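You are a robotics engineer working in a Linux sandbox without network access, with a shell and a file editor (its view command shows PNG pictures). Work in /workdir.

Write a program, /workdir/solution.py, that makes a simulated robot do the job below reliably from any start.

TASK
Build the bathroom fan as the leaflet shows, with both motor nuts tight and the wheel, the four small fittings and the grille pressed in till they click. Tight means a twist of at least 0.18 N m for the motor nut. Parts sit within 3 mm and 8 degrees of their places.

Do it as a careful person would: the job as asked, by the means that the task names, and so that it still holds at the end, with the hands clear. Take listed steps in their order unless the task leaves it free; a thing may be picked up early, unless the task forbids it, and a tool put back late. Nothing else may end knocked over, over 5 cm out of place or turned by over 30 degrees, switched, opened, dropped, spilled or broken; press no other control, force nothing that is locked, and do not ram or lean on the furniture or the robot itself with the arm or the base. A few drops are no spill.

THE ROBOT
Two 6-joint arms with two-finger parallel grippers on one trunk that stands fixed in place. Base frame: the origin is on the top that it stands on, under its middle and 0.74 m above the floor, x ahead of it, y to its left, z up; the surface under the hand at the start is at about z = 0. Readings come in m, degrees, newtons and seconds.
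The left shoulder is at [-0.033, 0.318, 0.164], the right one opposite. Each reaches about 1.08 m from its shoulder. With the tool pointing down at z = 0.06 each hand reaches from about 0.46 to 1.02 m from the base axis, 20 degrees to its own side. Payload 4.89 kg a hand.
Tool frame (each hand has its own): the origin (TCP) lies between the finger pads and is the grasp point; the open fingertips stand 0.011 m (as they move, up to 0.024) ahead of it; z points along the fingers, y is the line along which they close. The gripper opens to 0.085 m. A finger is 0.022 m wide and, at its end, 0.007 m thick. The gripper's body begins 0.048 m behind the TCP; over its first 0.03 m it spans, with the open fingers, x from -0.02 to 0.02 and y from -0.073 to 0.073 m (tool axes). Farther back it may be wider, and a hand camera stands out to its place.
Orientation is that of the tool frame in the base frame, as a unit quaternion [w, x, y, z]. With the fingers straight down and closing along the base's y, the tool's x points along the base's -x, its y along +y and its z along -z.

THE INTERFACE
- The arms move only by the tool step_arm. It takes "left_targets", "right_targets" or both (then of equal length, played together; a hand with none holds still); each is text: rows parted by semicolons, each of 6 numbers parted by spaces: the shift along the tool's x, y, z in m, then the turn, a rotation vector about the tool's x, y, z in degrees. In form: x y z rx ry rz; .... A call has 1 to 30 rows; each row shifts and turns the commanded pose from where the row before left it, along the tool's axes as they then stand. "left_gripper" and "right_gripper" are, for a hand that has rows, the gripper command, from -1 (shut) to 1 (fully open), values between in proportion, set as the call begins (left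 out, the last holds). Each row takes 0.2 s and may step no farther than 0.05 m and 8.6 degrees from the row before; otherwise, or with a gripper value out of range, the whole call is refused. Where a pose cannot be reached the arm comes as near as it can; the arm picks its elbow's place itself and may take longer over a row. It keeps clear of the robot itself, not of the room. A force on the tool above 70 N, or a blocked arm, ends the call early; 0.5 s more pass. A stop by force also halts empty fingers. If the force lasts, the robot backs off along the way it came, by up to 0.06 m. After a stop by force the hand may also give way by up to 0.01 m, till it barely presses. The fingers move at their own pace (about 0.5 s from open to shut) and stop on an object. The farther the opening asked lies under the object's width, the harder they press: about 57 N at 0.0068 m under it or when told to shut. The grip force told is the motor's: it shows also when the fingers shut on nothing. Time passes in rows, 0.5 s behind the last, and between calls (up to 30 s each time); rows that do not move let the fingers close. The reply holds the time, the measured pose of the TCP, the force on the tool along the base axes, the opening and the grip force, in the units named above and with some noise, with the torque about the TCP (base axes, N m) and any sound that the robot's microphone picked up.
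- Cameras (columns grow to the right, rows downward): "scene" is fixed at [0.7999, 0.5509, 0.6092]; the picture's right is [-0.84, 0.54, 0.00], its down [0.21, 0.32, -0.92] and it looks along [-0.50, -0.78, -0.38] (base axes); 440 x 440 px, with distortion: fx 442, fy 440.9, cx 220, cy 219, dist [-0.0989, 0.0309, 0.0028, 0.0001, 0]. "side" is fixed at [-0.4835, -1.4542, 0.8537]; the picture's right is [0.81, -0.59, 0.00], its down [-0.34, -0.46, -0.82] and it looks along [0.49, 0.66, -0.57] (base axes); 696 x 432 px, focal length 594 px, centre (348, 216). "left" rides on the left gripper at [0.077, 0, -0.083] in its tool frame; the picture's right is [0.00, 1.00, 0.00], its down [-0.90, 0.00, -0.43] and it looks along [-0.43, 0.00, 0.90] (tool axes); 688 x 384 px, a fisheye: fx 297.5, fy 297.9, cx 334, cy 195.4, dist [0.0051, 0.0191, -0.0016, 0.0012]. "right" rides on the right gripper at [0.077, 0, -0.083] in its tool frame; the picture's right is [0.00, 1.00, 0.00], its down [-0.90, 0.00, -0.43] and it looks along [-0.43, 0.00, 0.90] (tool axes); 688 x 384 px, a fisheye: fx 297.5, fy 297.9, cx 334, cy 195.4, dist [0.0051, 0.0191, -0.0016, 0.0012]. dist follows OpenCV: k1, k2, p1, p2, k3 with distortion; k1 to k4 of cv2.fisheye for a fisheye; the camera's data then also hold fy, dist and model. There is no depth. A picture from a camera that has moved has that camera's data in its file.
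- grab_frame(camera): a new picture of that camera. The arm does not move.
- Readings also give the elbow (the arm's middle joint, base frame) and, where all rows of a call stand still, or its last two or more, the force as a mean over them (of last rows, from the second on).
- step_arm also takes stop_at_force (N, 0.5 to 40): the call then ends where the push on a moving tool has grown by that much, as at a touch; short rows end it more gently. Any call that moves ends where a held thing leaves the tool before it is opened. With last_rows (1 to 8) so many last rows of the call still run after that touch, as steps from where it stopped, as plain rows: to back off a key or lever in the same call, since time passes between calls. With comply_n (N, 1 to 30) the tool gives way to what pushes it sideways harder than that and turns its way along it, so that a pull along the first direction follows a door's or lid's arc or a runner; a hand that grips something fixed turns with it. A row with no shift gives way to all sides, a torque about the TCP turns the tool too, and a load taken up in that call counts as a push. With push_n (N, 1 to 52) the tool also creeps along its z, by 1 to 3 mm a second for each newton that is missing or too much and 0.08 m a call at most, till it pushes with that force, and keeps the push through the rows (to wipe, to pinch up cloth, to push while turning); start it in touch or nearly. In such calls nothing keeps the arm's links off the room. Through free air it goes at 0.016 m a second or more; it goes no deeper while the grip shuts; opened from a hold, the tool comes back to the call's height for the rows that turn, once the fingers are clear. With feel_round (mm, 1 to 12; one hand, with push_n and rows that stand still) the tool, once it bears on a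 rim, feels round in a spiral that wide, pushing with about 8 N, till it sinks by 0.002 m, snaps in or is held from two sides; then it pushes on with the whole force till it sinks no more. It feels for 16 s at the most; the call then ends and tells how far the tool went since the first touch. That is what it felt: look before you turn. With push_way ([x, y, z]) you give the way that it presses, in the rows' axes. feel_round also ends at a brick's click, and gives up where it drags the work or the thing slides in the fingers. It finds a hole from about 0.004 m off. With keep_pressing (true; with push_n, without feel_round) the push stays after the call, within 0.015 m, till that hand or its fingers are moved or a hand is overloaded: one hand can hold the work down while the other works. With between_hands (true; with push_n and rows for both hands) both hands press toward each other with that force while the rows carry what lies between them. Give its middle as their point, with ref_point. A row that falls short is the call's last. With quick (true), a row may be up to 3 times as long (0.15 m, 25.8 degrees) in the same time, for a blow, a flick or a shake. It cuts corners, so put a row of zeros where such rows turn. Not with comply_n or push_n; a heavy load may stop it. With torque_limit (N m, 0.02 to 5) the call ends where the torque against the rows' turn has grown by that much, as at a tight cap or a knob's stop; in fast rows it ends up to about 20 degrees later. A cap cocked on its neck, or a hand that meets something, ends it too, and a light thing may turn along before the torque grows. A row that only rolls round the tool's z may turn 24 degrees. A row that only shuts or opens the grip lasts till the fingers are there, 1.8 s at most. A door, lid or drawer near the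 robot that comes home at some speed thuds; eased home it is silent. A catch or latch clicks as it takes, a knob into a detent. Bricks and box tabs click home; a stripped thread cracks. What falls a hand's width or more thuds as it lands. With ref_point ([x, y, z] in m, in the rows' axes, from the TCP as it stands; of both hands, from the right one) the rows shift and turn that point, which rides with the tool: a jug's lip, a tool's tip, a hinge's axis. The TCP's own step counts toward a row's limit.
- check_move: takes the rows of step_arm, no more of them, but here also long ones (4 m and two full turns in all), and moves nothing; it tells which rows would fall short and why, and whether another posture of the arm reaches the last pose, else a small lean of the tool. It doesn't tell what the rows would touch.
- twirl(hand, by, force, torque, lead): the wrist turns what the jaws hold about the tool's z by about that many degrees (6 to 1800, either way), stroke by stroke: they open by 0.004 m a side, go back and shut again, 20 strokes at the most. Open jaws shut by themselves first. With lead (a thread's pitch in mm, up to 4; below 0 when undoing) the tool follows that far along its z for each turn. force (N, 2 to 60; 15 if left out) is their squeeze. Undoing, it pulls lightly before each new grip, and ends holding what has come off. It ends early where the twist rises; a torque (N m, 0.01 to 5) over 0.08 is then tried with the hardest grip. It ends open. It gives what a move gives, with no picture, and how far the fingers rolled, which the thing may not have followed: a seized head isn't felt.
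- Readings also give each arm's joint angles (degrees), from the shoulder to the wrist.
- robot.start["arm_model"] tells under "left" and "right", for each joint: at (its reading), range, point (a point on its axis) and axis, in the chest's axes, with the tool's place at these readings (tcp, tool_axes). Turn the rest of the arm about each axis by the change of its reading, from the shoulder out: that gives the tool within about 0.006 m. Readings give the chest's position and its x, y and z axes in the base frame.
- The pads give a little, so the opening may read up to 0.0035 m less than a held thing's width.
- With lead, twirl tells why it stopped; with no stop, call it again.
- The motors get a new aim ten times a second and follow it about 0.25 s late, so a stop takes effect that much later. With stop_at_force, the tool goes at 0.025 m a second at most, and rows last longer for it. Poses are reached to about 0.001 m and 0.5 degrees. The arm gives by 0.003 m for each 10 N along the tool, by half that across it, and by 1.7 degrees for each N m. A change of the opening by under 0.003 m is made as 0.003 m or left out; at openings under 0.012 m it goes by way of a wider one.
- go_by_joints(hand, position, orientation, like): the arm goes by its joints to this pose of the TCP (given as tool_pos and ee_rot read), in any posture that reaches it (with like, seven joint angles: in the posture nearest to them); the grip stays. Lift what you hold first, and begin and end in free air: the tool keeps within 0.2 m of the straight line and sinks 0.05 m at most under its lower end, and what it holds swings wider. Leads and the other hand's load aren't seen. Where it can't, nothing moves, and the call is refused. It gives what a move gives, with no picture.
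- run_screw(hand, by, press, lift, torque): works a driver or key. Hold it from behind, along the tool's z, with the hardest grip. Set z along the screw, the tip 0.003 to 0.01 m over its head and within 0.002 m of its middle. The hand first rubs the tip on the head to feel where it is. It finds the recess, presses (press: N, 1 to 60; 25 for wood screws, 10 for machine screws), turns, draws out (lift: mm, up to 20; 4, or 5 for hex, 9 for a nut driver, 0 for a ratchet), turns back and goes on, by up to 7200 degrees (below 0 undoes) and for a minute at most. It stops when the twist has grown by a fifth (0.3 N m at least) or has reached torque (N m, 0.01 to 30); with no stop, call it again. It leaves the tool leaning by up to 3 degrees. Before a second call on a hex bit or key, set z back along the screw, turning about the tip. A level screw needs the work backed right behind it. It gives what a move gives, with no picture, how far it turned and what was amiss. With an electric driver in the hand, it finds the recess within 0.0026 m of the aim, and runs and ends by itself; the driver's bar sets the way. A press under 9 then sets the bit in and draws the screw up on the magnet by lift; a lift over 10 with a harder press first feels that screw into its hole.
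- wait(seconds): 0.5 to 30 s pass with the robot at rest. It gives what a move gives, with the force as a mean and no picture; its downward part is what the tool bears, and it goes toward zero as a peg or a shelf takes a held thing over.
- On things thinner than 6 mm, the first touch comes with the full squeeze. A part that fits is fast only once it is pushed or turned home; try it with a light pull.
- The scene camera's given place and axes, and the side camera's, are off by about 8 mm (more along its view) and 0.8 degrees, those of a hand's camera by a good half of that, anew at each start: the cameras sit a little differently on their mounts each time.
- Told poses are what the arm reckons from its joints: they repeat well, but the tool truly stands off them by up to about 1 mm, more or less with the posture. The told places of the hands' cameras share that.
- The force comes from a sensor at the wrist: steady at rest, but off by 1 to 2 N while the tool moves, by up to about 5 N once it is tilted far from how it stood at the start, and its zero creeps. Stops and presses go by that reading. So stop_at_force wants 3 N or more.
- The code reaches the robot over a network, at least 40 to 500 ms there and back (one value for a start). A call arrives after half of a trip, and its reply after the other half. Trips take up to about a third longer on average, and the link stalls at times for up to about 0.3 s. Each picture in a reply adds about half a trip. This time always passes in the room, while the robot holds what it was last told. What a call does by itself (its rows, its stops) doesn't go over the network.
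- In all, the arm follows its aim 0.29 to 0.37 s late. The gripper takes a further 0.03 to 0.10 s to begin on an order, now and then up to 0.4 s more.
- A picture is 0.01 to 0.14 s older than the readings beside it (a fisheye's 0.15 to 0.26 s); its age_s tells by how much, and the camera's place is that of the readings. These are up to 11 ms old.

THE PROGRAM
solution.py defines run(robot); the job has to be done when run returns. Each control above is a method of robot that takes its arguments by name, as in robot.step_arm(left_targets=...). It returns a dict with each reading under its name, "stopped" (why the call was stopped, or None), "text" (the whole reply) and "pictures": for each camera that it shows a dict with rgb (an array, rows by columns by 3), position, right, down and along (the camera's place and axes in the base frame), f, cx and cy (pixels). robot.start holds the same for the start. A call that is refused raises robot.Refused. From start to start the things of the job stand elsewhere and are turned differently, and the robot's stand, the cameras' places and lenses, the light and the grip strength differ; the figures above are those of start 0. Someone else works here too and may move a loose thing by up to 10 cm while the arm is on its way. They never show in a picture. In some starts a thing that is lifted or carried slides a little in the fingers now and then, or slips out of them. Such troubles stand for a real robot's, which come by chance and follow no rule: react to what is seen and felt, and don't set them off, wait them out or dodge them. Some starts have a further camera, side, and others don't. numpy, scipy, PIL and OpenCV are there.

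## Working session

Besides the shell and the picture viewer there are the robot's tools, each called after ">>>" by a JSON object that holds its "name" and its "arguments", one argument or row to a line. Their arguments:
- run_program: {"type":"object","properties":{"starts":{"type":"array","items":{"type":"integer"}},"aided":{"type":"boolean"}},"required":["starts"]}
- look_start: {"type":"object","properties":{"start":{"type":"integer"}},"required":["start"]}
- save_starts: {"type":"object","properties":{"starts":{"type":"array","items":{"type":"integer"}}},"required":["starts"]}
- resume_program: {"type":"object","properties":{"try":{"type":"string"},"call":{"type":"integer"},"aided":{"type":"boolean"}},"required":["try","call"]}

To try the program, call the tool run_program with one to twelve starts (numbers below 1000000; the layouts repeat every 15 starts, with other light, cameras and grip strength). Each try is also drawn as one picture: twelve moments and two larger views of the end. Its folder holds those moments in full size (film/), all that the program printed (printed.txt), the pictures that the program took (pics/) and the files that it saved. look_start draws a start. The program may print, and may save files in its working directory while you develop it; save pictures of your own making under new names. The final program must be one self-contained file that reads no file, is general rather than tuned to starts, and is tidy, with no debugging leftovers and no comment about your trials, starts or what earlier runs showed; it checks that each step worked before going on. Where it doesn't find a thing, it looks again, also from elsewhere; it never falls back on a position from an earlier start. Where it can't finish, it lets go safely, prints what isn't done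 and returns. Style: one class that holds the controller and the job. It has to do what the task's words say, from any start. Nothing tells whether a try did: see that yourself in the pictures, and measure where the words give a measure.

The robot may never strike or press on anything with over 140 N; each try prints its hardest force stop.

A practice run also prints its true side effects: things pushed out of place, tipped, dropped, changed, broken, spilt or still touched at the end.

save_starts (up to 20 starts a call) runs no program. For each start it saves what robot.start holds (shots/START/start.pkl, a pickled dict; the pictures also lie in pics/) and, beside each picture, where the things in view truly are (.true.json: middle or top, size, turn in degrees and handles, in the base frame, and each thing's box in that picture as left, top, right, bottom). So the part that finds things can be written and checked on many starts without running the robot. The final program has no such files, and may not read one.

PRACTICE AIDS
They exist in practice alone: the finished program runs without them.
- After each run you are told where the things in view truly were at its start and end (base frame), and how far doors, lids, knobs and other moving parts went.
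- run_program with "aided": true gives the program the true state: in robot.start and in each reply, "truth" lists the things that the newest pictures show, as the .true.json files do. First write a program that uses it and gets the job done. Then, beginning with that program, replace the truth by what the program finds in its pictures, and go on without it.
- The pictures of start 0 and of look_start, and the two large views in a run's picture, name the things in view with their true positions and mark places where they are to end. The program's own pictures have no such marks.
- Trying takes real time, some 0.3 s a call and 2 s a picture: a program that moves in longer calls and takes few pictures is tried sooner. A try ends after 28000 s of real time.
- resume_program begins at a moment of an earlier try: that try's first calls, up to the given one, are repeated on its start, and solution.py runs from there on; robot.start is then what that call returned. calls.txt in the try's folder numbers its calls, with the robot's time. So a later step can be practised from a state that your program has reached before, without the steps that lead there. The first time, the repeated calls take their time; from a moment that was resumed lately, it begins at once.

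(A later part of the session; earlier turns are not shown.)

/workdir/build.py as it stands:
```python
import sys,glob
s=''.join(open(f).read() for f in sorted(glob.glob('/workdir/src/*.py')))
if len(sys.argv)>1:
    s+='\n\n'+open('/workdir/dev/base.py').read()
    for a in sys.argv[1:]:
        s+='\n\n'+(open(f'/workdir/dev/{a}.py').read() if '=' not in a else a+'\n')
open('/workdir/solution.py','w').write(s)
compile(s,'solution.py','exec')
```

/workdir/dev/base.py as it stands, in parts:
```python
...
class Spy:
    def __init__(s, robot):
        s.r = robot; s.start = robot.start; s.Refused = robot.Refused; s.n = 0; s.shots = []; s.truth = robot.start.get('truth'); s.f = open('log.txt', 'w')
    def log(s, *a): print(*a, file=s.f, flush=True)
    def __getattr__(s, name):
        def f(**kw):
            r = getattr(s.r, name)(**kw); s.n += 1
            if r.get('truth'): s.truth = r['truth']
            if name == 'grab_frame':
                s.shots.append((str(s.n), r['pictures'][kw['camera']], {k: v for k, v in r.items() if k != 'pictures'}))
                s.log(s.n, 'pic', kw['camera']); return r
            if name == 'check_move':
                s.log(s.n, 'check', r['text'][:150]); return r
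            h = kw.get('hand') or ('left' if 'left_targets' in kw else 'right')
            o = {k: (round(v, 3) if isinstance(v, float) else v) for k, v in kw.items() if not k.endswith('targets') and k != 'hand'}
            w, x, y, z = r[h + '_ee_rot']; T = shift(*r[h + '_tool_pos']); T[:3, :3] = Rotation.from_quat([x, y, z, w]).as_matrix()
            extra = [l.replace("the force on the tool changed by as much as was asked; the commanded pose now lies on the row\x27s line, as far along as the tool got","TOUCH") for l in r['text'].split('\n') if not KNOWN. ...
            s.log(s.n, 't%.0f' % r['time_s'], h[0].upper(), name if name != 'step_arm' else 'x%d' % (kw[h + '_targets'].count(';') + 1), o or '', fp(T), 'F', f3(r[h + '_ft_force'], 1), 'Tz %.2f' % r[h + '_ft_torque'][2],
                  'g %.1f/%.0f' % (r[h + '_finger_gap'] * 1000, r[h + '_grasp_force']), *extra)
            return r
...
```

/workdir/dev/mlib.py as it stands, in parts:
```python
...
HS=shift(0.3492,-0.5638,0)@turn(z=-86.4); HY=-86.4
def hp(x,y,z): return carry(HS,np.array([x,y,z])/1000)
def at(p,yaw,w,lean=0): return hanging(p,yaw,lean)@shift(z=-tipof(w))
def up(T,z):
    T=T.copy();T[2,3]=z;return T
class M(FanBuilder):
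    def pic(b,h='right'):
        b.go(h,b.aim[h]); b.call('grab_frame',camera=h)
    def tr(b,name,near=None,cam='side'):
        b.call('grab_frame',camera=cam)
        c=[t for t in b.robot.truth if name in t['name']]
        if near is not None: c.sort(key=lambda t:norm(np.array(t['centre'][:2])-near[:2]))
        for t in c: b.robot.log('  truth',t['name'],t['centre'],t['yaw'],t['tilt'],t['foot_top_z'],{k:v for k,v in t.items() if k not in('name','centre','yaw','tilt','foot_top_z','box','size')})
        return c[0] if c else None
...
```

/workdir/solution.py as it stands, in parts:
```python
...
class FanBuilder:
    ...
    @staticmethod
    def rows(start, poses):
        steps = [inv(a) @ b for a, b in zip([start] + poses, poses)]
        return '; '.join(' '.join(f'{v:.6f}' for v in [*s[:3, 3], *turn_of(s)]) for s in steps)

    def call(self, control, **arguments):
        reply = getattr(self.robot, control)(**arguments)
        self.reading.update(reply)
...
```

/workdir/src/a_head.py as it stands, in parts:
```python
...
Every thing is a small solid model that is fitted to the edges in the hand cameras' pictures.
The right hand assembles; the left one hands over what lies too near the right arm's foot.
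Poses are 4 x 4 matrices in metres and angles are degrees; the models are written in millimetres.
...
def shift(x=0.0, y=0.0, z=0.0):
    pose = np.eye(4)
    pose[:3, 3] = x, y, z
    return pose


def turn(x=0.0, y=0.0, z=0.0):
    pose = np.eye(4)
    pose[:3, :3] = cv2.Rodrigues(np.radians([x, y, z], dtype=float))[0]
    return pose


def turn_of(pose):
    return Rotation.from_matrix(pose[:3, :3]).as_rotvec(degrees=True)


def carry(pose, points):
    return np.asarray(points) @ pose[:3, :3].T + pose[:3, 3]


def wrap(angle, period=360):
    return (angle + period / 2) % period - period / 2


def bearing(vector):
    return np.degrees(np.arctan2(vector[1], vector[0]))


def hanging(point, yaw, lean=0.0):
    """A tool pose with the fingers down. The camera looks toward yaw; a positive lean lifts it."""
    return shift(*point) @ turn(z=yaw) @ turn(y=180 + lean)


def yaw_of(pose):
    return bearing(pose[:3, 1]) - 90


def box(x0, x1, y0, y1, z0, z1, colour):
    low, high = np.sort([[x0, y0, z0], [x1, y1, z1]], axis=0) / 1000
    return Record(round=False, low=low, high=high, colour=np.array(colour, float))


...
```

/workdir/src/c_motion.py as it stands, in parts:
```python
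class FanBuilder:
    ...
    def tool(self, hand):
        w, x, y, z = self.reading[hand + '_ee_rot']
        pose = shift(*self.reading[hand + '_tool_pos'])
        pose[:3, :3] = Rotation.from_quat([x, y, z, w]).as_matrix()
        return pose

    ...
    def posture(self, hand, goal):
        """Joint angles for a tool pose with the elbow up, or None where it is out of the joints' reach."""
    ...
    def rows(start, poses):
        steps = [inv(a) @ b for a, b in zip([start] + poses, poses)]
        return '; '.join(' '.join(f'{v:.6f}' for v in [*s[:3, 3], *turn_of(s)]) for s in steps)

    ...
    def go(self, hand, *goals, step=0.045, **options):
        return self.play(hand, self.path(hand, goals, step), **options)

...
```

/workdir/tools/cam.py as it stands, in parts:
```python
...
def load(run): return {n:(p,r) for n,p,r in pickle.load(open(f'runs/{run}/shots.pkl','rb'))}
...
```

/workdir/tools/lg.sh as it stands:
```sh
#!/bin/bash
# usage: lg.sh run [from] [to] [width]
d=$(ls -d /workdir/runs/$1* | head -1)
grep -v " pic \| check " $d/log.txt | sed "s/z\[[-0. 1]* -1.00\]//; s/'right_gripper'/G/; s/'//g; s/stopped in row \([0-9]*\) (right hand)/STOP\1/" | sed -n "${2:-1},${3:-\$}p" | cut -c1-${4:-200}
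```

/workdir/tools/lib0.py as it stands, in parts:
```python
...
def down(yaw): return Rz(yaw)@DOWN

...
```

View /workdir/view/a.png

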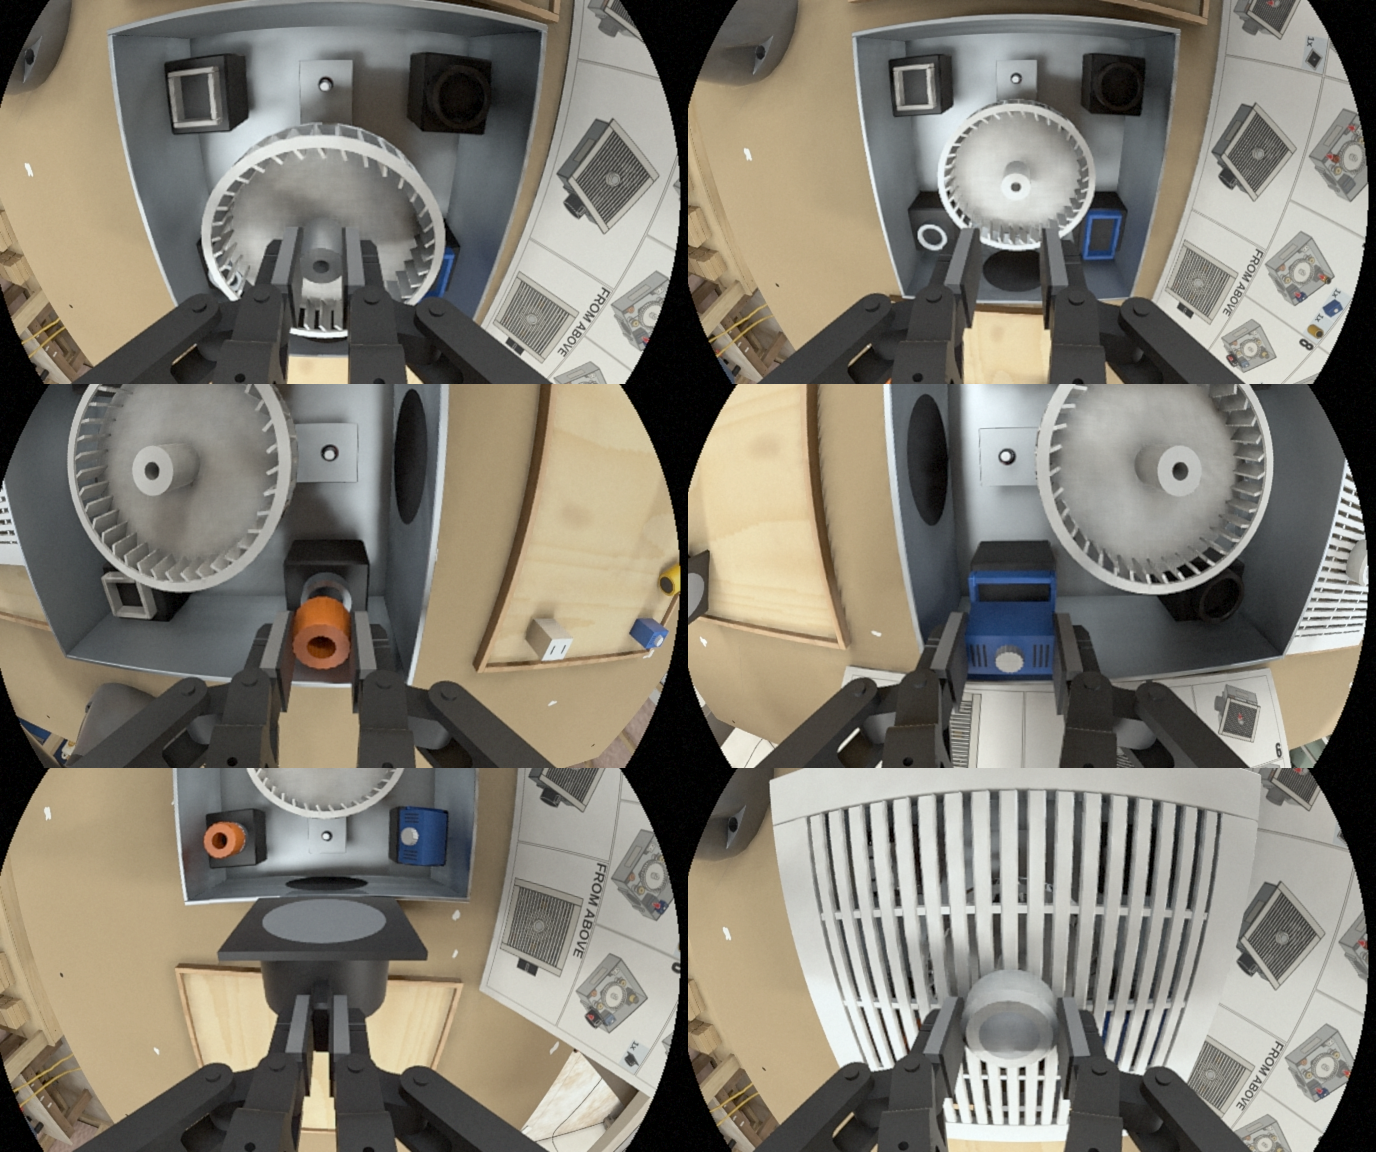

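```bash
cd /workdir
cat >> dev/mlib.py <<'E'
    def settle(b,T,n=3,tol=.0005):
        for i in range(n):
            miss=inv(T)@b.tool('right')
            if norm(miss[:3,3])<tol and norm(turn_of(miss))<.3: break
            b.aim['right']=b.tool('right'); b.go('right',T)
    def pick(b,h,T,w,hi=0.17):
        b.go(h,up(b.aim[h],max(hi,b.aim[h][2,3])),up(T,hi),up(T,T[2,3]+.04),opening=min(.085,w+.016)); b.settle(up(T,T[2,3]+.04)); b.go(h,T,step=.02); b.settle(T)
        b.go(h,T,opening=0); b.go(h,up(T,hi))
E
cat > dev/m5.py <<'E'
def main(r):
    b=M(r);H=hanging;h='right'
    global HS,HY
    HY=-86.3;HS=shift(0.3490,-0.5636,0)@turn(z=HY)
    def bring(name,src,syaw,w,grip,dst,dyaw,zstart,hi=.17):
        r.log('==',name)
        b.pick('right',at([src[0],src[1],src[2]+grip/1000],syaw,w),w,hi)
        T=lambda z,dx=0:at(hp(dst[0]+dx,dst[1],z+grip),HY+dyaw,w)
        b.go('right',up(T(0),hi),T(zstart)); b.settle(T(zstart)); return T
    def still(n=1,**k): b.go(h,*[b.aim[h]]*n,**k)
    def press(name,dst,dyaw,top):
        T=lambda z:at(hp(*dst,z),HY+dyaw,0)
        b.go(h,T(top+8));b.go(h,T(top+8),opening=0.008); b.settle(T(top+8)); b.go(h,T(top-6),stop_at_force=6)
        for n in (30,45,52): still(5,push_n=n); b.tr(name,None,h)
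        b.go(h,up(b.tool(h),.18)); b.pic(); b.tr(name,None,h)
    T=bring('wheel',(.4312,-.8255,.006),-60,.018,10,(0,0),0,78,.18)
    b.go(h,T(50),stop_at_force=8); still(opening=.026); press('wheel',(0,0),0,81)
    T=bring('sensor',(.2412,-.9703,.006),0,.036,17,(61.5,72),90,54)
    b.go(h,T(38),stop_at_force=4); b.tr('sensor',None,h); still(3,push_n=20,feel_round=4); b.tr('sensor',None,h); b.pic()
    still(opening=.044); b.go(h,up(b.tool(h),.12)); press('sensor',(60,70),90,72)
    T=bring('collar',np.array([.4395,-.949,.006])+.0068*np.array([np.cos(np.radians(-124)),np.sin(np.radians(-124)),0]),-124,.007,76,(135,0),0,66,.24)
    b.pic(); b.go(h,T(66,-10),stop_at_force=3); b.tr('collar',None,h); b.tr('housing',None,h)
    A=shift(*(HS[:3,0]*.001))@b.tool(h); b.aim[h]=b.tool(h); b.go(h,A); b.pic()
    b.go(h,up(A,A[2,3]-.072),stop_at_force=8); b.tr('collar',None,h); still(3,push_n=20); b.tr('collar',None,h)
    still(opening=.02); b.go(h,up(b.tool(h),.2)); b.pic(); b.tr('collar',None,h); b.tr('housing',None,h)
E
python3 build.py mlib m5
```

```text
(no output)
```

>>> {"name": "resume_program", "arguments": {
  "try": "runs/011_start0",
  "call": 78,
  "aided": true
}}

```text
start 0: the program ran to its end; ended at 222 s after 91 calls; force stops 0; side effects: none; picture: runs/014_start0/film.png
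truly, at the start (base frame, m): fan housing middle [0.35, -0.568, 0.041], turned -86.0 degrees; motor mount middle [0.095, -0.319, 0.006], turned -152.0 degrees; fan motor middle [0.325, -0.855, 0.038], turned -90.0 degrees; motor mount middle [0.083, -0.178, 0.006], turned 159.0 degrees; duct collar middle [0.44, -0.949, 0.051], turned -124.0 degrees; motor nut middle [0.265, -0.13, 0.008], turned -90.0 degrees; motor capacitor middle [0.308, -0.976, 0.019], turned -60.0 degrees; motor nut middle [0.233, -0.373, 0.014], turned 159.0 degrees; blower wheel middle [0.432, -0.825, 0.019], turned -90.0 degrees; fan grille middle [0.383, -0.3, 0.023], turned -90.0 degrees; fan receptacle middle [0.242, -0.805, 0.021], turned -90.0 degrees; cable gland middle [0.147, -0.971, 0.014], turned 29.0 degrees; humidity sensor middle [0.242, -0.97, 0.022], turned -90.0 degrees; orange crew t-shirt middle [0.192, 0.143, 0.044], its own corners (two of the hem, then the upper outer ends) [[0.098, 0.135, 0.003], [0.202, 0.162, 0.002], [0.111, 0.014, 0.012], [0.123, 0.202, 0.001]], the middle of its top edge [0.302, 0.111, 0.004], 12% lying open; fan parts board middle [0.35, -0.89, 0.006], turned -90.0 degrees; fan grille board middle [0.35, -0.3, 0.006], turned -90.0 degrees
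truly, at the end (base frame, m): fan housing middle [0.349, -0.568, 0.041], turned -86.0 degrees; fan motor middle [0.35, -0.564, 0.04], turned -86.0 degrees; duct collar middle [0.356, -0.686, 0.048], turned -86.0 degrees; motor nut middle [0.265, -0.13, 0.008], turned -90.0 degrees; motor capacitor middle [0.306, -0.977, 0.019], turned -151.0 degrees; motor nut middle [0.44, -0.08, 0.008], turned -166.0 degrees; blower wheel middle [0.35, -0.564, 0.067], turned -115.0 degrees; fan grille middle [0.383, -0.3, 0.023], turned -90.0 degrees; fan receptacle middle [0.242, -0.805, 0.021], turned -90.0 degrees; cable gland middle [0.147, -0.971, 0.014], turned 29.0 degrees; humidity sensor middle [0.423, -0.619, 0.056], turned -86.0 degrees; fan parts board middle [0.35, -0.89, 0.006], turned -90.0 degrees; fan leaflet middle [0.618, -0.555, 0.133], turned -89.0 degrees; orange crew t-shirt middle [0.192, 0.143, 0.044], its own corners (two of the hem, then the upper outer ends) [[0.098, 0.135, 0.003], [0.202, 0.162, 0.002], [0.111, 0.014, 0.012], [0.123, 0.202, 0.001]], the middle of its top edge [0.302, 0.111, 0.004], 12% lying open; fan grille board middle [0.35, -0.3, 0.006], turned -90.0 degrees
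```

```bash
cd /workdir; tools/lg.sh 014 1 170 330 | grep -v "grille board"
```

```text
== wheel
1 t123 R x11 {G: -0.2} [431.2 -826.0 80.5] yaw -59.9  F [1.1 0.0 -0.9] Tz 0.01 g 34.4/0
2 t124 R x1  [431.1 -825.8 80.8] yaw -59.9  F [0.8 -0.2 -1.0] Tz 0.01 g 34.4/0
3 t125 R x1  [431.6 -825.1 79.8] yaw -59.9  F [1.2 -0.2 -0.9] Tz -0.01 g 34.4/0
4 t126 R x1  [431.4 -825.8 80.5] yaw -60.4  F [1.4 -0.2 -1.1] Tz 0.00 g 34.4/0
5 t128 R x3  [431.5 -825.6 40.1] yaw -60.4  F [0.6 -0.8 -0.3] Tz 0.01 g 34.4/0
6 t128 R x1  [431.3 -825.6 41.5] yaw -59.9  F [0.8 -0.6 -0.7] Tz 0.00 g 34.4/0
7 t129 R x1  [431.3 -825.8 40.1] yaw -59.9  F [0.7 -1.0 -0.4] Tz 0.01 g 34.4/0
8 t130 R x1 {G: -1.0} [431.2 -825.8 40.1] yaw -59.9  F [0.9 -1.3 -0.5] Tz 0.00 g 17.3/56
9 t132 R x4  [430.7 -825.0 179.9] yaw -59.9  F [0.2 -1.1 -1.3] Tz 0.00 g 17.3/56
10 t134 R x9  [348.4 -563.4 111.4] yaw -86.2  F [0.5 -0.7 -0.4] Tz 0.01 g 17.3/56
11 t136 R x1  [349.0 -563.6 112.1] yaw -86.2  F [-0.1 -0.7 -0.5] Tz 0.01 g 17.3/57
12 t137 R x1 {stop_at_force: 8} [349.1 -563.9 89.3] yaw -86.2  F [0.6 -1.2 0.6] Tz 0.01 g 17.3/57 STOP1: TOUCH
13 t139 R x1 {G: -0.388} [349.0 -563.8 89.2] yaw -86.2  F [0.7 -0.8 -0.6] Tz 0.00 g 25.9/0
14 t140 R x1  [348.5 -563.3 112.8] yaw -86.7  F [1.0 -1.4 -1.5] Tz 0.00 g 25.9/0
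15 t141 R x1 {G: -0.812} [348.5 -563.4 112.8] yaw -86.7  F [1.3 -1.3 -1.7] Tz -0.01 g 8.0/0
16 t142 R x1  [349.4 -563.9 112.8] yaw -86.2  F [0.8 -0.6 -1.3] Tz 0.00 g 8.0/0
17 t142 R x1  [348.7 -563.4 113.8] yaw -86.2  F [1.1 -0.4 -0.5] Tz 0.00 g 8.0/0
18 t143 R x1  [349.1 -563.7 112.9] yaw -86.2  F [0.0 -0.9 -0.1] Tz 0.00 g 8.0/0
19 t145 R x1 {stop_at_force: 6} [349.4 -564.1 105.3] yaw -86.2  F [-0.3 -1.4 0.4] Tz 0.01 g 8.0/0 STOP1: TOUCH
20 t146 R x5 {push_n: 30} [349.7 -564.2 105.0] yaw -86.2  F [-3.1 3.2 29.0] Tz 0.00 g 8.0/1
  truth blower wheel [0.349, -0.564, 0.068] -116.0 0 [0.055, 0.081] {}
22 t148 R x5 {push_n: 45} [349.8 -564.0 103.9] yaw -86.2  F [-4.5 7.0 43.7] Tz -0.02 g 8.0/1 heard: snap
  truth blower wheel [0.35, -0.564, 0.067] -116.0 0 [0.053, 0.08] {}
24 t150 R x5 {push_n: 52} [350.1 -564.3 103.8] yaw -86.2  F [-5.0 7.7 51.0] Tz -0.02 g 8.3/1
  truth blower wheel [0.35, -0.564, 0.067] -116.0 0 [0.053, 0.08] {}
26 t152 R x2  [349.0 -563.8 160.0] yaw -86.2  F [-0.1 -0.7 -0.5] Tz 0.00 g 8.0/0
27 t152 R x1  [349.1 -563.6 161.0] yaw -86.2  F [0.7 -0.5 -0.7] Tz 0.01 g 8.0/0
  truth blower wheel [0.35, -0.564, 0.067] -116.0 0 [0.054, 0.08] {}
== sensor
30 t156 R x14 {G: 0.224} [240.0 -970.5 87.0] yaw -0.1  F [0.7 -0.6 -0.1] Tz 0.01 g 52.0/0
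31 t157 R x1  [241.5 -970.2 85.8] yaw -0.2  F [0.7 -0.7 -0.5] Tz 0.00 g 52.0/0
32 t158 R x3  [241.5 -970.2 46.1] yaw -0.2  F [0.1 -0.4 -0.5] Tz 0.01 g 52.0/0
33 t161 R x1 {G: -1.0} [241.4 -970.1 46.2] yaw -0.1  F [0.2 -0.5 -0.3] Tz 0.02 g 36.0/56
34 t162 R x3  [241.3 -969.3 169.8] yaw -0.1  F [0.8 -0.6 -1.5] Tz 0.01 g 36.0/56
35 t165 R x11  [424.7 -619.3 95.0] yaw 3.7  F [-0.1 -0.3 -0.5] Tz 0.02 g 36.0/57
36 t166 R x1  [425.1 -621.2 93.7] yaw 3.7  F [0.6 -0.2 -1.2] Tz 0.02 g 36.0/56
37 t167 R x1  [424.6 -619.8 94.4] yaw 3.6  F [0.6 -0.7 -1.0] Tz 0.02 g 36.0/56
38 t168 R x1  [425.7 -620.2 94.4] yaw 4.1  F [0.8 -1.0 -1.4] Tz 0.01 g 36.0/57
39 t169 R x1 {stop_at_force: 4} [425.6 -620.2 89.0] yaw 4.1  F [1.6 -1.0 0.5] Tz 0.01 g 36.0/56 STOP1: TOUCH
  truth humidity sensor [0.426, -0.62, 0.065] -86.0 0 [0.049, 0.081] {}
41 t174 R x3 {push_n: 20, feel_round: 4} [422.3 -618.9 81.2] yaw 4.0  F [0.8 -0.4 0.9] Tz 0.01 g 36.0/56 the right tool went since the first touch: [-0.0031, 0.0014, -0.0076] STOP3: it sank and bears again, or is held from two sides; the commanded pose is now the measured one
  truth humidity sensor [0.423, -0.619, 0.057] -86.0 0 [0.041, 0.074] {}
43 t175 R x1  [422.4 -619.0 81.2] yaw 4.0  F [0.7 -0.4 0.5] Tz 0.01 g 36.0/57
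45 t177 R x1 {G: 0.035} [422.4 -619.0 80.3] yaw 4.0  F [1.2 -0.6 -0.3] Tz 0.00 g 44.5/0
46 t178 R x1  [422.4 -619.1 119.8] yaw 4.0  F [0.7 -0.3 -0.8] Tz 0.00 g 44.8/0
47 t178 R x1  [422.6 -619.2 103.8] yaw 3.4  F [1.4 -0.6 -0.6] Tz 0.01 g 44.5/0
48 t180 R x1 {G: -0.812} [422.5 -619.3 103.7] yaw 3.4  F [1.4 -0.5 -0.8] Tz 0.01 g 7.2/0
49 t181 R x1  [423.4 -618.7 104.5] yaw 4.0  F [0.6 -0.5 -0.8] Tz 0.01 g 7.2/0
50 t182 R x1  [422.4 -619.3 103.9] yaw 3.6  F [0.6 -0.5 -0.6] Tz 0.01 g 7.2/0
51 t182 R x1  [422.5 -619.2 104.1] yaw 3.6  F [0.7 -0.6 -0.6] Tz 0.01 g 7.2/0
52 t184 R x1 {stop_at_force: 6} [422.8 -618.9 97.6] yaw 3.6  F [0.7 -0.3 1.1] Tz 0.01 g 7.2/0 STOP1: TOUCH
53 t186 R x5 {push_n: 30} [422.7 -619.4 96.0] yaw 3.6  F [-5.3 5.3 29.9] Tz -0.01 g 8.0/4 heard: snap
  truth humidity sensor [0.423, -0.619, 0.056] -86.0 1 [0.04, 0.072] {}
55 t187 R x5 {push_n: 45} [422.8 -619.5 95.9] yaw 3.6  F [-9.6 5.7 44.0] Tz -0.01 g 8.3/5
  truth humidity sensor [0.423, -0.619, 0.056] -86.0 1 [0.04, 0.072] {}
57 t189 R x5 {push_n: 52} [422.7 -619.5 95.9] yaw 3.4  F [-9.2 5.9 51.3] Tz 0.01 g 8.3/5
  truth humidity sensor [0.423, -0.619, 0.056] -86.0 1 [0.04, 0.072] {}
59 t190 R x2  [422.8 -619.3 158.9] yaw 3.4  F [0.6 -1.4 -1.0] Tz 0.00 g 7.2/0
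60 t191 R x1  [422.9 -619.3 159.4] yaw 3.4  F [0.8 -1.1 -1.3] Tz 0.00 g 7.2/0
  truth humidity sensor [0.423, -0.619, 0.056] -86.0 0 [0.04, 0.072] {}
== collar
63 t196 R x21 {G: -0.459} [438.1 -954.4 147.2] yaw -123.5  F [0.5 -0.7 0.4] Tz 0.01 g 23.2/0
64 t197 R x1  [435.6 -955.0 146.1] yaw -124.1  F [-0.1 -0.3 -0.2] Tz 0.02 g 23.2/0
65 t198 R x1  [436.1 -954.1 146.9] yaw -124.0  F [1.0 -0.3 -0.5] Tz 0.00 g 23.2/0
66 t199 R x1  [435.3 -955.2 146.2] yaw -124.1  F [0.7 0.2 -0.6] Tz 0.00 g 23.2/0
67 t201 R x3  [435.4 -954.8 106.8] yaw -124.1  F [0.9 -0.3 -0.6] Tz 0.01 g 23.2/0
68 t202 R x1 {G: -1.0} [435.3 -954.9 106.8] yaw -124.1  F [0.9 -0.1 -0.8] Tz 0.01 g 8.0/57
69 t203 R x3  [435.4 -955.3 240.5] yaw -124.1  F [0.2 -0.3 -1.9] Tz -0.01 g 8.0/57
70 t205 R x8  [357.3 -698.6 166.9] yaw -86.1  F [1.4 -0.8 -0.6] Tz 0.01 g 8.0/57
71 t206 R x1  [357.2 -698.5 166.4] yaw -86.6  F [1.3 -0.9 -1.3] Tz 0.03 g 8.0/56
72 t207 R x1  [358.6 -698.3 166.1] yaw -86.1  F [1.5 -0.6 -1.7] Tz 0.01 g 8.0/57
73 t208 R x1  [356.9 -698.7 166.8] yaw -86.1  F [0.4 -0.4 -1.4] Tz 0.00 g 8.0/57
74 t209 R x1  [357.1 -698.6 166.9] yaw -86.1  F [0.4 -0.7 -1.3] Tz 0.01 g 8.0/57
76 t210 R x1 {stop_at_force: 3} [357.0 -691.6 167.2] yaw -86.2  F [1.1 -3.0 -1.8] Tz -0.09 g 8.0/57 STOP1: TOUCH
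  truth duct collar [0.356, -0.684, 0.112] -86.0 1 [0.066, 0.157] {}
  truth fan housing [0.349, -0.568, 0.041] -86.0 0 [0.0, 0.082] {}
79 t212 R x1  [357.1 -692.7 166.6] yaw -86.2  F [1.4 -2.1 -0.8] Tz -0.03 g 8.0/57
80 t213 R x1  [357.1 -692.6 166.5] yaw -86.2  F [1.0 -0.7 -1.2] Tz 0.01 g 8.0/57
82 t216 R x2 {stop_at_force: 8} [357.0 -692.5 103.4] yaw -86.3  F [0.2 -1.2 1.1] Tz 0.01 g 8.0/56 STOP2: TOUCH
  truth duct collar [0.356, -0.684, 0.048] -86.0 0 [0.003, 0.093] {}
84 t218 R x3 {push_n: 20} [357.2 -692.9 103.3] yaw -86.2  F [-1.3 -3.0 17.0] Tz 0.05 g 8.0/57
  truth duct collar [0.356, -0.685, 0.048] -86.0 0 [0.003, 0.093] {}
86 t220 R x1 {G: -0.529} [357.2 -692.9 103.2] yaw -86.2  F [0.1 -0.8 0.0] Tz 0.02 g 19.5/0
87 t221 R x3  [356.5 -691.5 192.2] yaw -86.2  F [0.8 -1.3 -0.9] Tz 0.00 g 19.5/0
88 t222 R x1  [356.5 -691.5 192.2] yaw -86.2  F [0.7 -1.4 -1.0] Tz 0.01 g 19.5/0
  truth duct collar [0.356, -0.686, 0.048] -86.0 2 [0.002, 0.093] {}
  truth fan housing [0.349, -0.568, 0.041] -86.0 0 [0.0, 0.082] {}
```

```bash
cd /workdir
python3 - <<'E'
import json,glob,numpy as np
for s in range(15):
    T={}
    for f in glob.glob(f'/workdir/shots/{s}/pics/*.true.json'):
        for t in json.load(open(f))['things']: T[t['name']]=t
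    h=T['fan housing'];a=np.radians(h['yaw']);R=np.array([[np.cos(a),-np.sin(a)],[np.sin(a),np.cos(a)]]);o=np.array(h['centre'][:2])-R@[.0045,0]
    r=lambda x,y:np.hypot(*(o+R@[x/1e3,y/1e3]-[.06,-.42]))
    print(s,'studs %.3f %.3f'%(r(62,0),r(-62,0)),'sock %.3f'%min(r(60,70),r(60,-70),r(-60,70),r(-60,-70)),'fin %.3f x=%.3f'%(r(129,0),(o+R@[.143,0])[0]), T.get('fan leaflet',{}).get('centre'),T.get('orange crew t-shirt',{}).get('centre'),[k for k in T if k.split()[0] not in('fan','motor','duct','blower','cable','humidity','orange')])
E
cat > dev/r2.py <<'E'
def main(r):
    b=M(r);H=hanging
    b.go('left',H([0.38,0.2,0.3],-20))
    b.go('right',H([0.35,-0.6,0.2],-30))
    for z in (.027,.05,.065,.08,.10,.17):
        out=[]
        for rad in (.16,.175,.19,.205,.22,.235,.25):
            s=''
            for dy in (0,90,-90,150):
                be=-30;T=H([.06+rad*np.cos(np.radians(be)),-.42+rad*np.sin(np.radians(be)),z],be+dy)
                t=r.r.check_move(right_targets=b.rows(b.aim['right'],[T]))['text']
                c='O' if 'fall short' not in t else 'n' if 'no clear posture' in t else 'P'
                if c=='P' and not hasattr(r,'once_'+'x') or c=='P' and rad==.19 and dy==0: r.log(z,rad,t[:400])
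                s+=c if b.posture('right',T) is not None else c.lower()+'!'
            out.append('%d:%s'%(rad*1000,s))
        print(z,*out)
E
python3 build.py mlib r2
```

```text
0 studs 0.359 0.297 sock 0.233 fin 0.404 x=0.360 None [0.192, 0.143, 0.044] []
1 studs 0.393 0.313 sock 0.257 fin 0.445 x=0.374 None [0.192, 0.143, 0.044] []
2 studs 0.374 0.316 sock 0.251 fin 0.417 x=0.338 None [0.192, 0.143, 0.044] []
3 studs 0.363 0.298 sock 0.235 fin 0.409 x=0.461 None None []
4 studs 0.239 0.355 sock 0.219 fin 0.181 x=0.169 None [0.192, 0.143, 0.044] []
5 studs 0.286 0.409 sock 0.295 fin 0.219 x=0.235 None None []
6 studs 0.291 0.415 sock 0.298 fin 0.225 x=0.236 None [0.192, 0.143, 0.044] []
7 studs 0.388 0.325 sock 0.262 fin 0.433 x=0.373 None None []
8 studs 0.300 0.384 sock 0.247 fin 0.268 x=0.312 None None []
9 studs 0.324 0.360 sock 0.255 fin 0.323 x=0.383 None [0.192, 0.143, 0.044] []
10 studs 0.366 0.246 sock 0.237 fin 0.432 x=0.440 None None []
11 studs 0.272 0.339 sock 0.210 fin 0.255 x=0.312 None [0.192, 0.143, 0.044] []
12 studs 0.255 0.328 sock 0.195 fin 0.234 x=0.162 None None []
13 studs 0.370 0.253 sock 0.236 fin 0.435 x=0.447 None [0.192, 0.143, 0.044] []
14 studs 0.370 0.247 sock 0.251 fin 0.437 x=0.423 None None []
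```

>>> {"name": "run_program", "arguments": {
  "starts": [0],
  "aided": true
}}

```text
start 0: the program ran to its end; ended at 18 s after 170 calls; force stops 0; side effects: none; picture: runs/015_start0/film.png
truly, at the start (base frame, m): fan housing middle [0.35, -0.568, 0.041], turned -86.0 degrees; motor mount middle [0.095, -0.319, 0.006], turned -152.0 degrees; fan motor middle [0.325, -0.855, 0.038], turned -90.0 degrees; motor mount middle [0.083, -0.178, 0.006], turned 159.0 degrees; duct collar middle [0.44, -0.949, 0.051], turned -124.0 degrees; motor nut middle [0.265, -0.13, 0.008], turned -90.0 degrees; motor capacitor middle [0.308, -0.976, 0.019], turned -60.0 degrees; motor nut middle [0.233, -0.373, 0.014], turned 159.0 degrees; blower wheel middle [0.432, -0.825, 0.019], turned -90.0 degrees; fan grille middle [0.383, -0.3, 0.023], turned -90.0 degrees; fan receptacle middle [0.242, -0.805, 0.021], turned -90.0 degrees; cable gland middle [0.147, -0.971, 0.014], turned 29.0 degrees; humidity sensor middle [0.242, -0.97, 0.022], turned -90.0 degrees; orange crew t-shirt middle [0.192, 0.143, 0.044], its own corners (two of the hem, then the upper outer ends) [[0.098, 0.135, 0.003], [0.202, 0.162, 0.002], [0.111, 0.014, 0.012], [0.123, 0.202, 0.001]], the middle of its top edge [0.302, 0.111, 0.004], 12% lying open; fan parts board middle [0.35, -0.89, 0.006], turned -90.0 degrees; fan grille board middle [0.35, -0.3, 0.006], turned -90.0 degrees
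truly, at the end (base frame, m): fan housing middle [0.35, -0.568, 0.041], turned -86.0 degrees; motor mount middle [0.095, -0.319, 0.006], turned -152.0 degrees; fan motor middle [0.325, -0.855, 0.038], turned -90.0 degrees; motor mount middle [0.083, -0.178, 0.006], turned 159.0 degrees; duct collar middle [0.44, -0.949, 0.051], turned -124.0 degrees; motor nut middle [0.265, -0.13, 0.008], turned -90.0 degrees; motor capacitor middle [0.308, -0.976, 0.019], turned -60.0 degrees; motor nut middle [0.233, -0.373, 0.014], turned 159.0 degrees; blower wheel middle [0.432, -0.825, 0.019], turned -90.0 degrees; fan grille middle [0.383, -0.3, 0.023], turned -90.0 degrees; fan receptacle middle [0.242, -0.805, 0.021], turned -90.0 degrees; cable gland middle [0.147, -0.971, 0.014], turned 29.0 degrees; humidity sensor middle [0.242, -0.97, 0.022], turned -90.0 degrees; fan leaflet middle [0.618, -0.555, 0.133], turned -89.0 degrees; orange crew t-shirt middle [0.192, 0.143, 0.044], its own corners (two of the hem, then the upper outer ends) [[0.098, 0.135, 0.003], [0.202, 0.162, 0.002], [0.111, 0.014, 0.012], [0.123, 0.202, 0.001]], the middle of its top edge [0.302, 0.111, 0.004], 12% lying open; fan parts board middle [0.35, -0.89, 0.006], turned -90.0 degrees
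0.027 160:n!n!n!n! 175:n!n!n!n! 190:p!p!p!n! 205:n!n!n!n! 220:n!n!n!p! 235:nnnp! 250:OOOp!
0.05 160:n!n!n!n! 175:n!n!n!n! 190:n!n!n!n! 205:nnnn 220:nnnp! 235:OOOp! 250:OOOp!
0.065 160:nnnn 175:nnnn 190:nnnn 205:nOOn 220:OOOp! 235:OOOp! 250:OOOp!
0.08 160:nnnn 175:nnnn 190:nnnn 205:OOOP 220:OOOp! 235:OOOp! 250:OOOp!
0.1 160:nnnn 175:nnnn 190:Onnn 205:OOOP 220:OOOp! 235:OOOp! 250:OOOp!
0.17 160:nnnn 175:nnnP 190:nnnn 205:OOOP 220:OOOp! 235:OOOp! 250:OOOp!
```

```bash
cd /workdir
cat > src/c_motion.py <<'E'
class FanBuilder:
    """The controller of the arm, the vision and the job."""

    def __init__(self, robot):
        self.robot = robot
        self.reading = dict(robot.start)
        self.arm = self.read_arm()
        self.aim = self.tool()
        self.mounting = np.eye(4)
        self.tint = None
        self.where = {}
        self.fitted = {}
        self.held = None
        self.heard = ''

    # ---- the arm

    def tool(self, hand='right'):
        w, x, y, z = self.reading[hand + '_ee_rot']
        pose = shift(*self.reading[hand + '_tool_pos'])
        pose[:3, :3] = Rotation.from_quat([x, y, z, w]).as_matrix()
        return pose

    def gap(self):
        return self.reading['right_finger_gap']

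    def read_arm(self):
        model = self.reading['arm_model']['right']
        joints = [i for i, axis in enumerate(model['axis']) if norm(axis) > 0.5]
        chest = np.array(self.reading['chest position'])
        home = shift(*(chest + model['tcp']))
        home[:3, :3] = np.transpose(model['tool_axes'])
        arm = Record(joints=joints, home=home, **{key: np.array(model[key], float)[joints]
                                                  for key in ('at', 'range', 'point', 'axis')})
        arm.point += chest
        arm.foot = arm.point[0, :2]
        return arm

    def polar(self, point):
        """Bearing and distance of a point from the arm's foot."""
        offset = np.asarray(point)[:2] - self.arm.foot
        return bearing(offset), norm(offset)

    def forward(self, angles):
        """The tool's pose, and each joint's point and axis, at these joint angles."""
        pose, points, axes = np.eye(4), [], []
        for point, axis, change in zip(self.arm.point, self.arm.axis, angles - self.arm.at):
            points.append(carry(pose, point))
            axes.append(pose[:3, :3] @ axis)
            link = turn(*(axis * change))
            link[:3, 3] = point - link[:3, :3] @ point
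            pose = pose @ link
        return pose @ self.arm.home, np.array(points), np.array(axes)

    def posture(self, goal):
        """Joint angles for a tool pose with the elbow up, or None where it is out of the joints' reach."""
        heading, distance = self.polar(carry(goal, [0, 0, -WRIST_LENGTH]))
        heading -= np.degrees(np.arcsin(min(1, WRIST_OFFSET / distance)))
        angles = np.array([heading, 0, 110, 110, 90, wrap(heading - yaw_of(goal))])
        for _ in range(25):
            pose, points, axes = self.forward(angles)
            miss = np.r_[goal[:3, 3] - pose[:3, 3], np.radians(turn_of(goal @ inv(pose)))]
            if norm(miss) < 1e-3:
                angles[5] = wrap(angles[5])
                inside = (angles > self.arm.range[:, 0] + 2) & (angles < self.arm.range[:, 1] - 2)
                return angles if inside.all() and 12 < angles[4] < 168 else None
            rates = np.vstack([np.cross(axes, pose[:3, 3] - points).T, axes.T])
            step = np.degrees(np.linalg.solve(rates.T @ rates + 1e-5 * np.eye(6), rates.T @ miss))
            angles = angles + step * min(1, 25 / np.abs(step).max())
        return None

    def path(self, goals, step=0.048):
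        """Poses through the goals, a row apart. Long legs bend round the arm's foot, and the wrist
        turns the way that its range allows."""
        start, poses = self.aim, []
        angles = np.array(self.reading['right_joint angles'])[self.arm.joints]
        for goal in goals:
            yaw, swing = yaw_of(start), wrap(yaw_of(goal) - yaw_of(start))
            ahead = self.posture(goal)
            if ahead is not None:
                rough = ahead[0] - angles[0] - ahead[5] + angles[5]
                swing, angles = rough + wrap(swing - rough), ahead
            lean = turn(z=-yaw) @ shift(*-start[:3, 3]) @ start
            bend = turn_of(inv(lean) @ turn(z=-yaw_of(goal)) @ goal)
            (first, near), (last, far) = self.polar(start[:3, 3]), self.polar(goal[:3, 3])
            arc = np.radians(abs(last - first)) * max(near, far)
            length = norm([arc, far - near, goal[2, 3] - start[2, 3]])
            count = int(max(length / step, norm([swing, norm(bend)]) / 8.2)) + 1
            for s in np.arange(1, count + 1) / count:
                point = (1 - s) * start[:3, 3] + s * goal[:3, 3]
                if arc > 0.1:
                    point[:2] = self.arm.foot + (near + s * (far - near)) * heading_to(first + s * (last - first))[:2]
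                poses.append(shift(*point) @ turn(z=yaw + s * swing) @ lean @ turn(*(s * bend)))
            start = goal
        return poses

    def call(self, control, **arguments):
        reply = getattr(self.robot, control)(**arguments)
        self.reading.update(reply)
        self.heard += reply.get('heard') or ''
        return reply

    def go(self, *goals, step=0.048, opening=None, **options):
        """Moves the right hand through the goals and returns why it stopped early, or None."""
        if opening is not None:
            options['right_gripper'] = float(np.clip(2 * opening / WIDEST - 1, -1, 1))
        poses = self.path(goals or [self.aim], step)
        for first in range(0, len(poses), 30):
            batch = poses[first:first + 30]
            reply = self.call('step_arm', right_targets=rows(self.aim, batch), **options)
            self.aim, reached = batch[-1].copy(), self.tool()
            miss = inv(self.aim) @ reached
            if 'now the measured one' in reply['text'] or norm(turn_of(miss)) > 1.5:
                self.aim = reached
            elif reply['stopped'] or norm(miss[:3, 3]) > 0.003:
                self.aim[:3, 3] = reached[:3, 3]
            if reply['stopped']:
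                return reply['stopped']
        return None

    def settle(self, goal, within=0.0005):
        """Takes out what is left between the measured pose and the goal."""
        for _ in range(3):
            miss = inv(goal) @ self.tool()
            if norm(miss[:2, 3]) < within and abs(miss[2, 3]) < 0.001 and norm(turn_of(miss)) < 0.45:
                return
            lag = inv(self.aim) @ self.tool()
            gain = 0.6 if norm(lag[:3, 3]) < 0.0015 else 0.9
            self.aim = self.aim @ shift(*(gain * lag[:3, 3])) @ turn(*(0.6 * turn_of(lag)))
            self.go(goal)

    def in_reach(self, goals):
        """Whether the arm can follow the goals from where it is without meeting the robot itself."""
        if any(self.posture(goal) is None for goal in goals):
            return False
        poses = self.path(goals)
        poses = poses[::-1][::len(poses) // 30 + 1][::-1]
        return 'fall short' not in self.robot.check_move(right_targets=rows(self.aim, poses))['text']

    def park_left_hand(self):
        start = self.tool('left')
        corners = [start[:3, 3], [PARKING[0], start[1, 3], PARKING[2]], PARKING]
        poses = [shift(*(point - start[:3, 3])) @ start for a, b in zip(corners, corners[1:])
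                 for point in np.linspace(a, b, int(norm(np.subtract(a, b)) / 0.045) + 2)[1:]]
        self.call('step_arm', left_targets=rows(start, poses))
E
python3 - <<'E'
s=open('/workdir/src/a_head.py').read()
s=s.replace('''def hanging(point, yaw, lean=0.0):
    """A tool pose with the fingers down. The camera looks toward yaw; a positive lean lifts it."""''','''def heading_to(angle):
    return np.array([np.cos(np.radians(angle)), np.sin(np.radians(angle)), 0.0])


def hanging(point, yaw, lean=0.0):
    """A tool pose with the fingers down. The camera looks toward yaw; a positive lean lifts it."""''')
s=s.replace('''def box(x0''','''def rows(start, poses):
    steps = [inv(a) @ b for a, b in zip([start] + poses, poses)]
    return '; '.join(' '.join(f'{value:.6f}' for value in [*step[:3, 3], *turn_of(step)]) for step in steps)


def box(x0''',1)
s=s.replace("The right hand assembles; the left one hands over what lies too near the right arm's foot.","The right hand does the work; the left one is parked out of its way.")
open('/workdir/src/a_head.py','w').write(s)
E
cat > src/b_models.py <<'E'
WIDEST = 0.085
WRIST_LENGTH, WRIST_OFFSET = 0.242, 0.134
PARKING = (0.38, 0.34, 0.33)


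E
python3 - <<'E'
s=open('/workdir/dev/base.py').read()
s=s.replace("s.shots.append((str(s.n), r['pictures'][kw['camera']], {k: v for k, v in r.items() if k != 'pictures'}))","s.shots.append((str(s.n), r['pictures'][kw['camera']], {**s.last, **{k: v for k, v in r.items() if k != 'pictures'}}))")
s=s.replace("s.shots = [];","s.shots = []; s.last = {k: v for k, v in robot.start.items() if k not in ('pictures', 'truth')};")
s=s.replace("            h = kw.get('hand')","            s.last = {**s.last, **{k: v for k, v in r.items() if k not in ('pictures', 'truth')}}\n            h = kw.get('hand')")
open('/workdir/dev/base.py','w').write(s)
E
cat > dev/d1.py <<'E'
CAMP=np.array([0.077,0,-0.083])
def look(t,yaw,lean,d,off=20):
    T=hanging([0,0,0],yaw,lean); a=np.radians(off); T[:3,3]=np.array(t)-T[:3,:3]@(np.array([-np.sin(a),0,np.cos(a)])*d+CAMP); return T
def main(r):
    b=FanBuilder(r); seen={}
    def pic(T):
        b.go(T,T); b.call('grab_frame',camera='right')
        for t in r.truth: seen[t['name'],tuple(t['centre'])]=t
    b.park_left_hand(); b.go(opening=.085)
    for x,y,yaw in ((.3,-.99,-90),(.33,-.83,-90),(.33,-.6,-30),(.3,-.37,40),(.28,-.2,90)):
        pic(look((x,y,0),yaw,15,.31))
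    h=[t for (n,c),t in seen.items() if n=='fan housing'][0]; c=np.array(h['centre']); be=b.polar(c)[0]
    for dy,lean,d in ((70,15,.21),(-20,0,.25),(-100,20,.2),(-170,5,.22)):
        T=look(c,be+dy,lean,d); r.log('reach',b.in_reach([T])); pic(T)
E
python3 build.py d1
```

```text
(no output)
```

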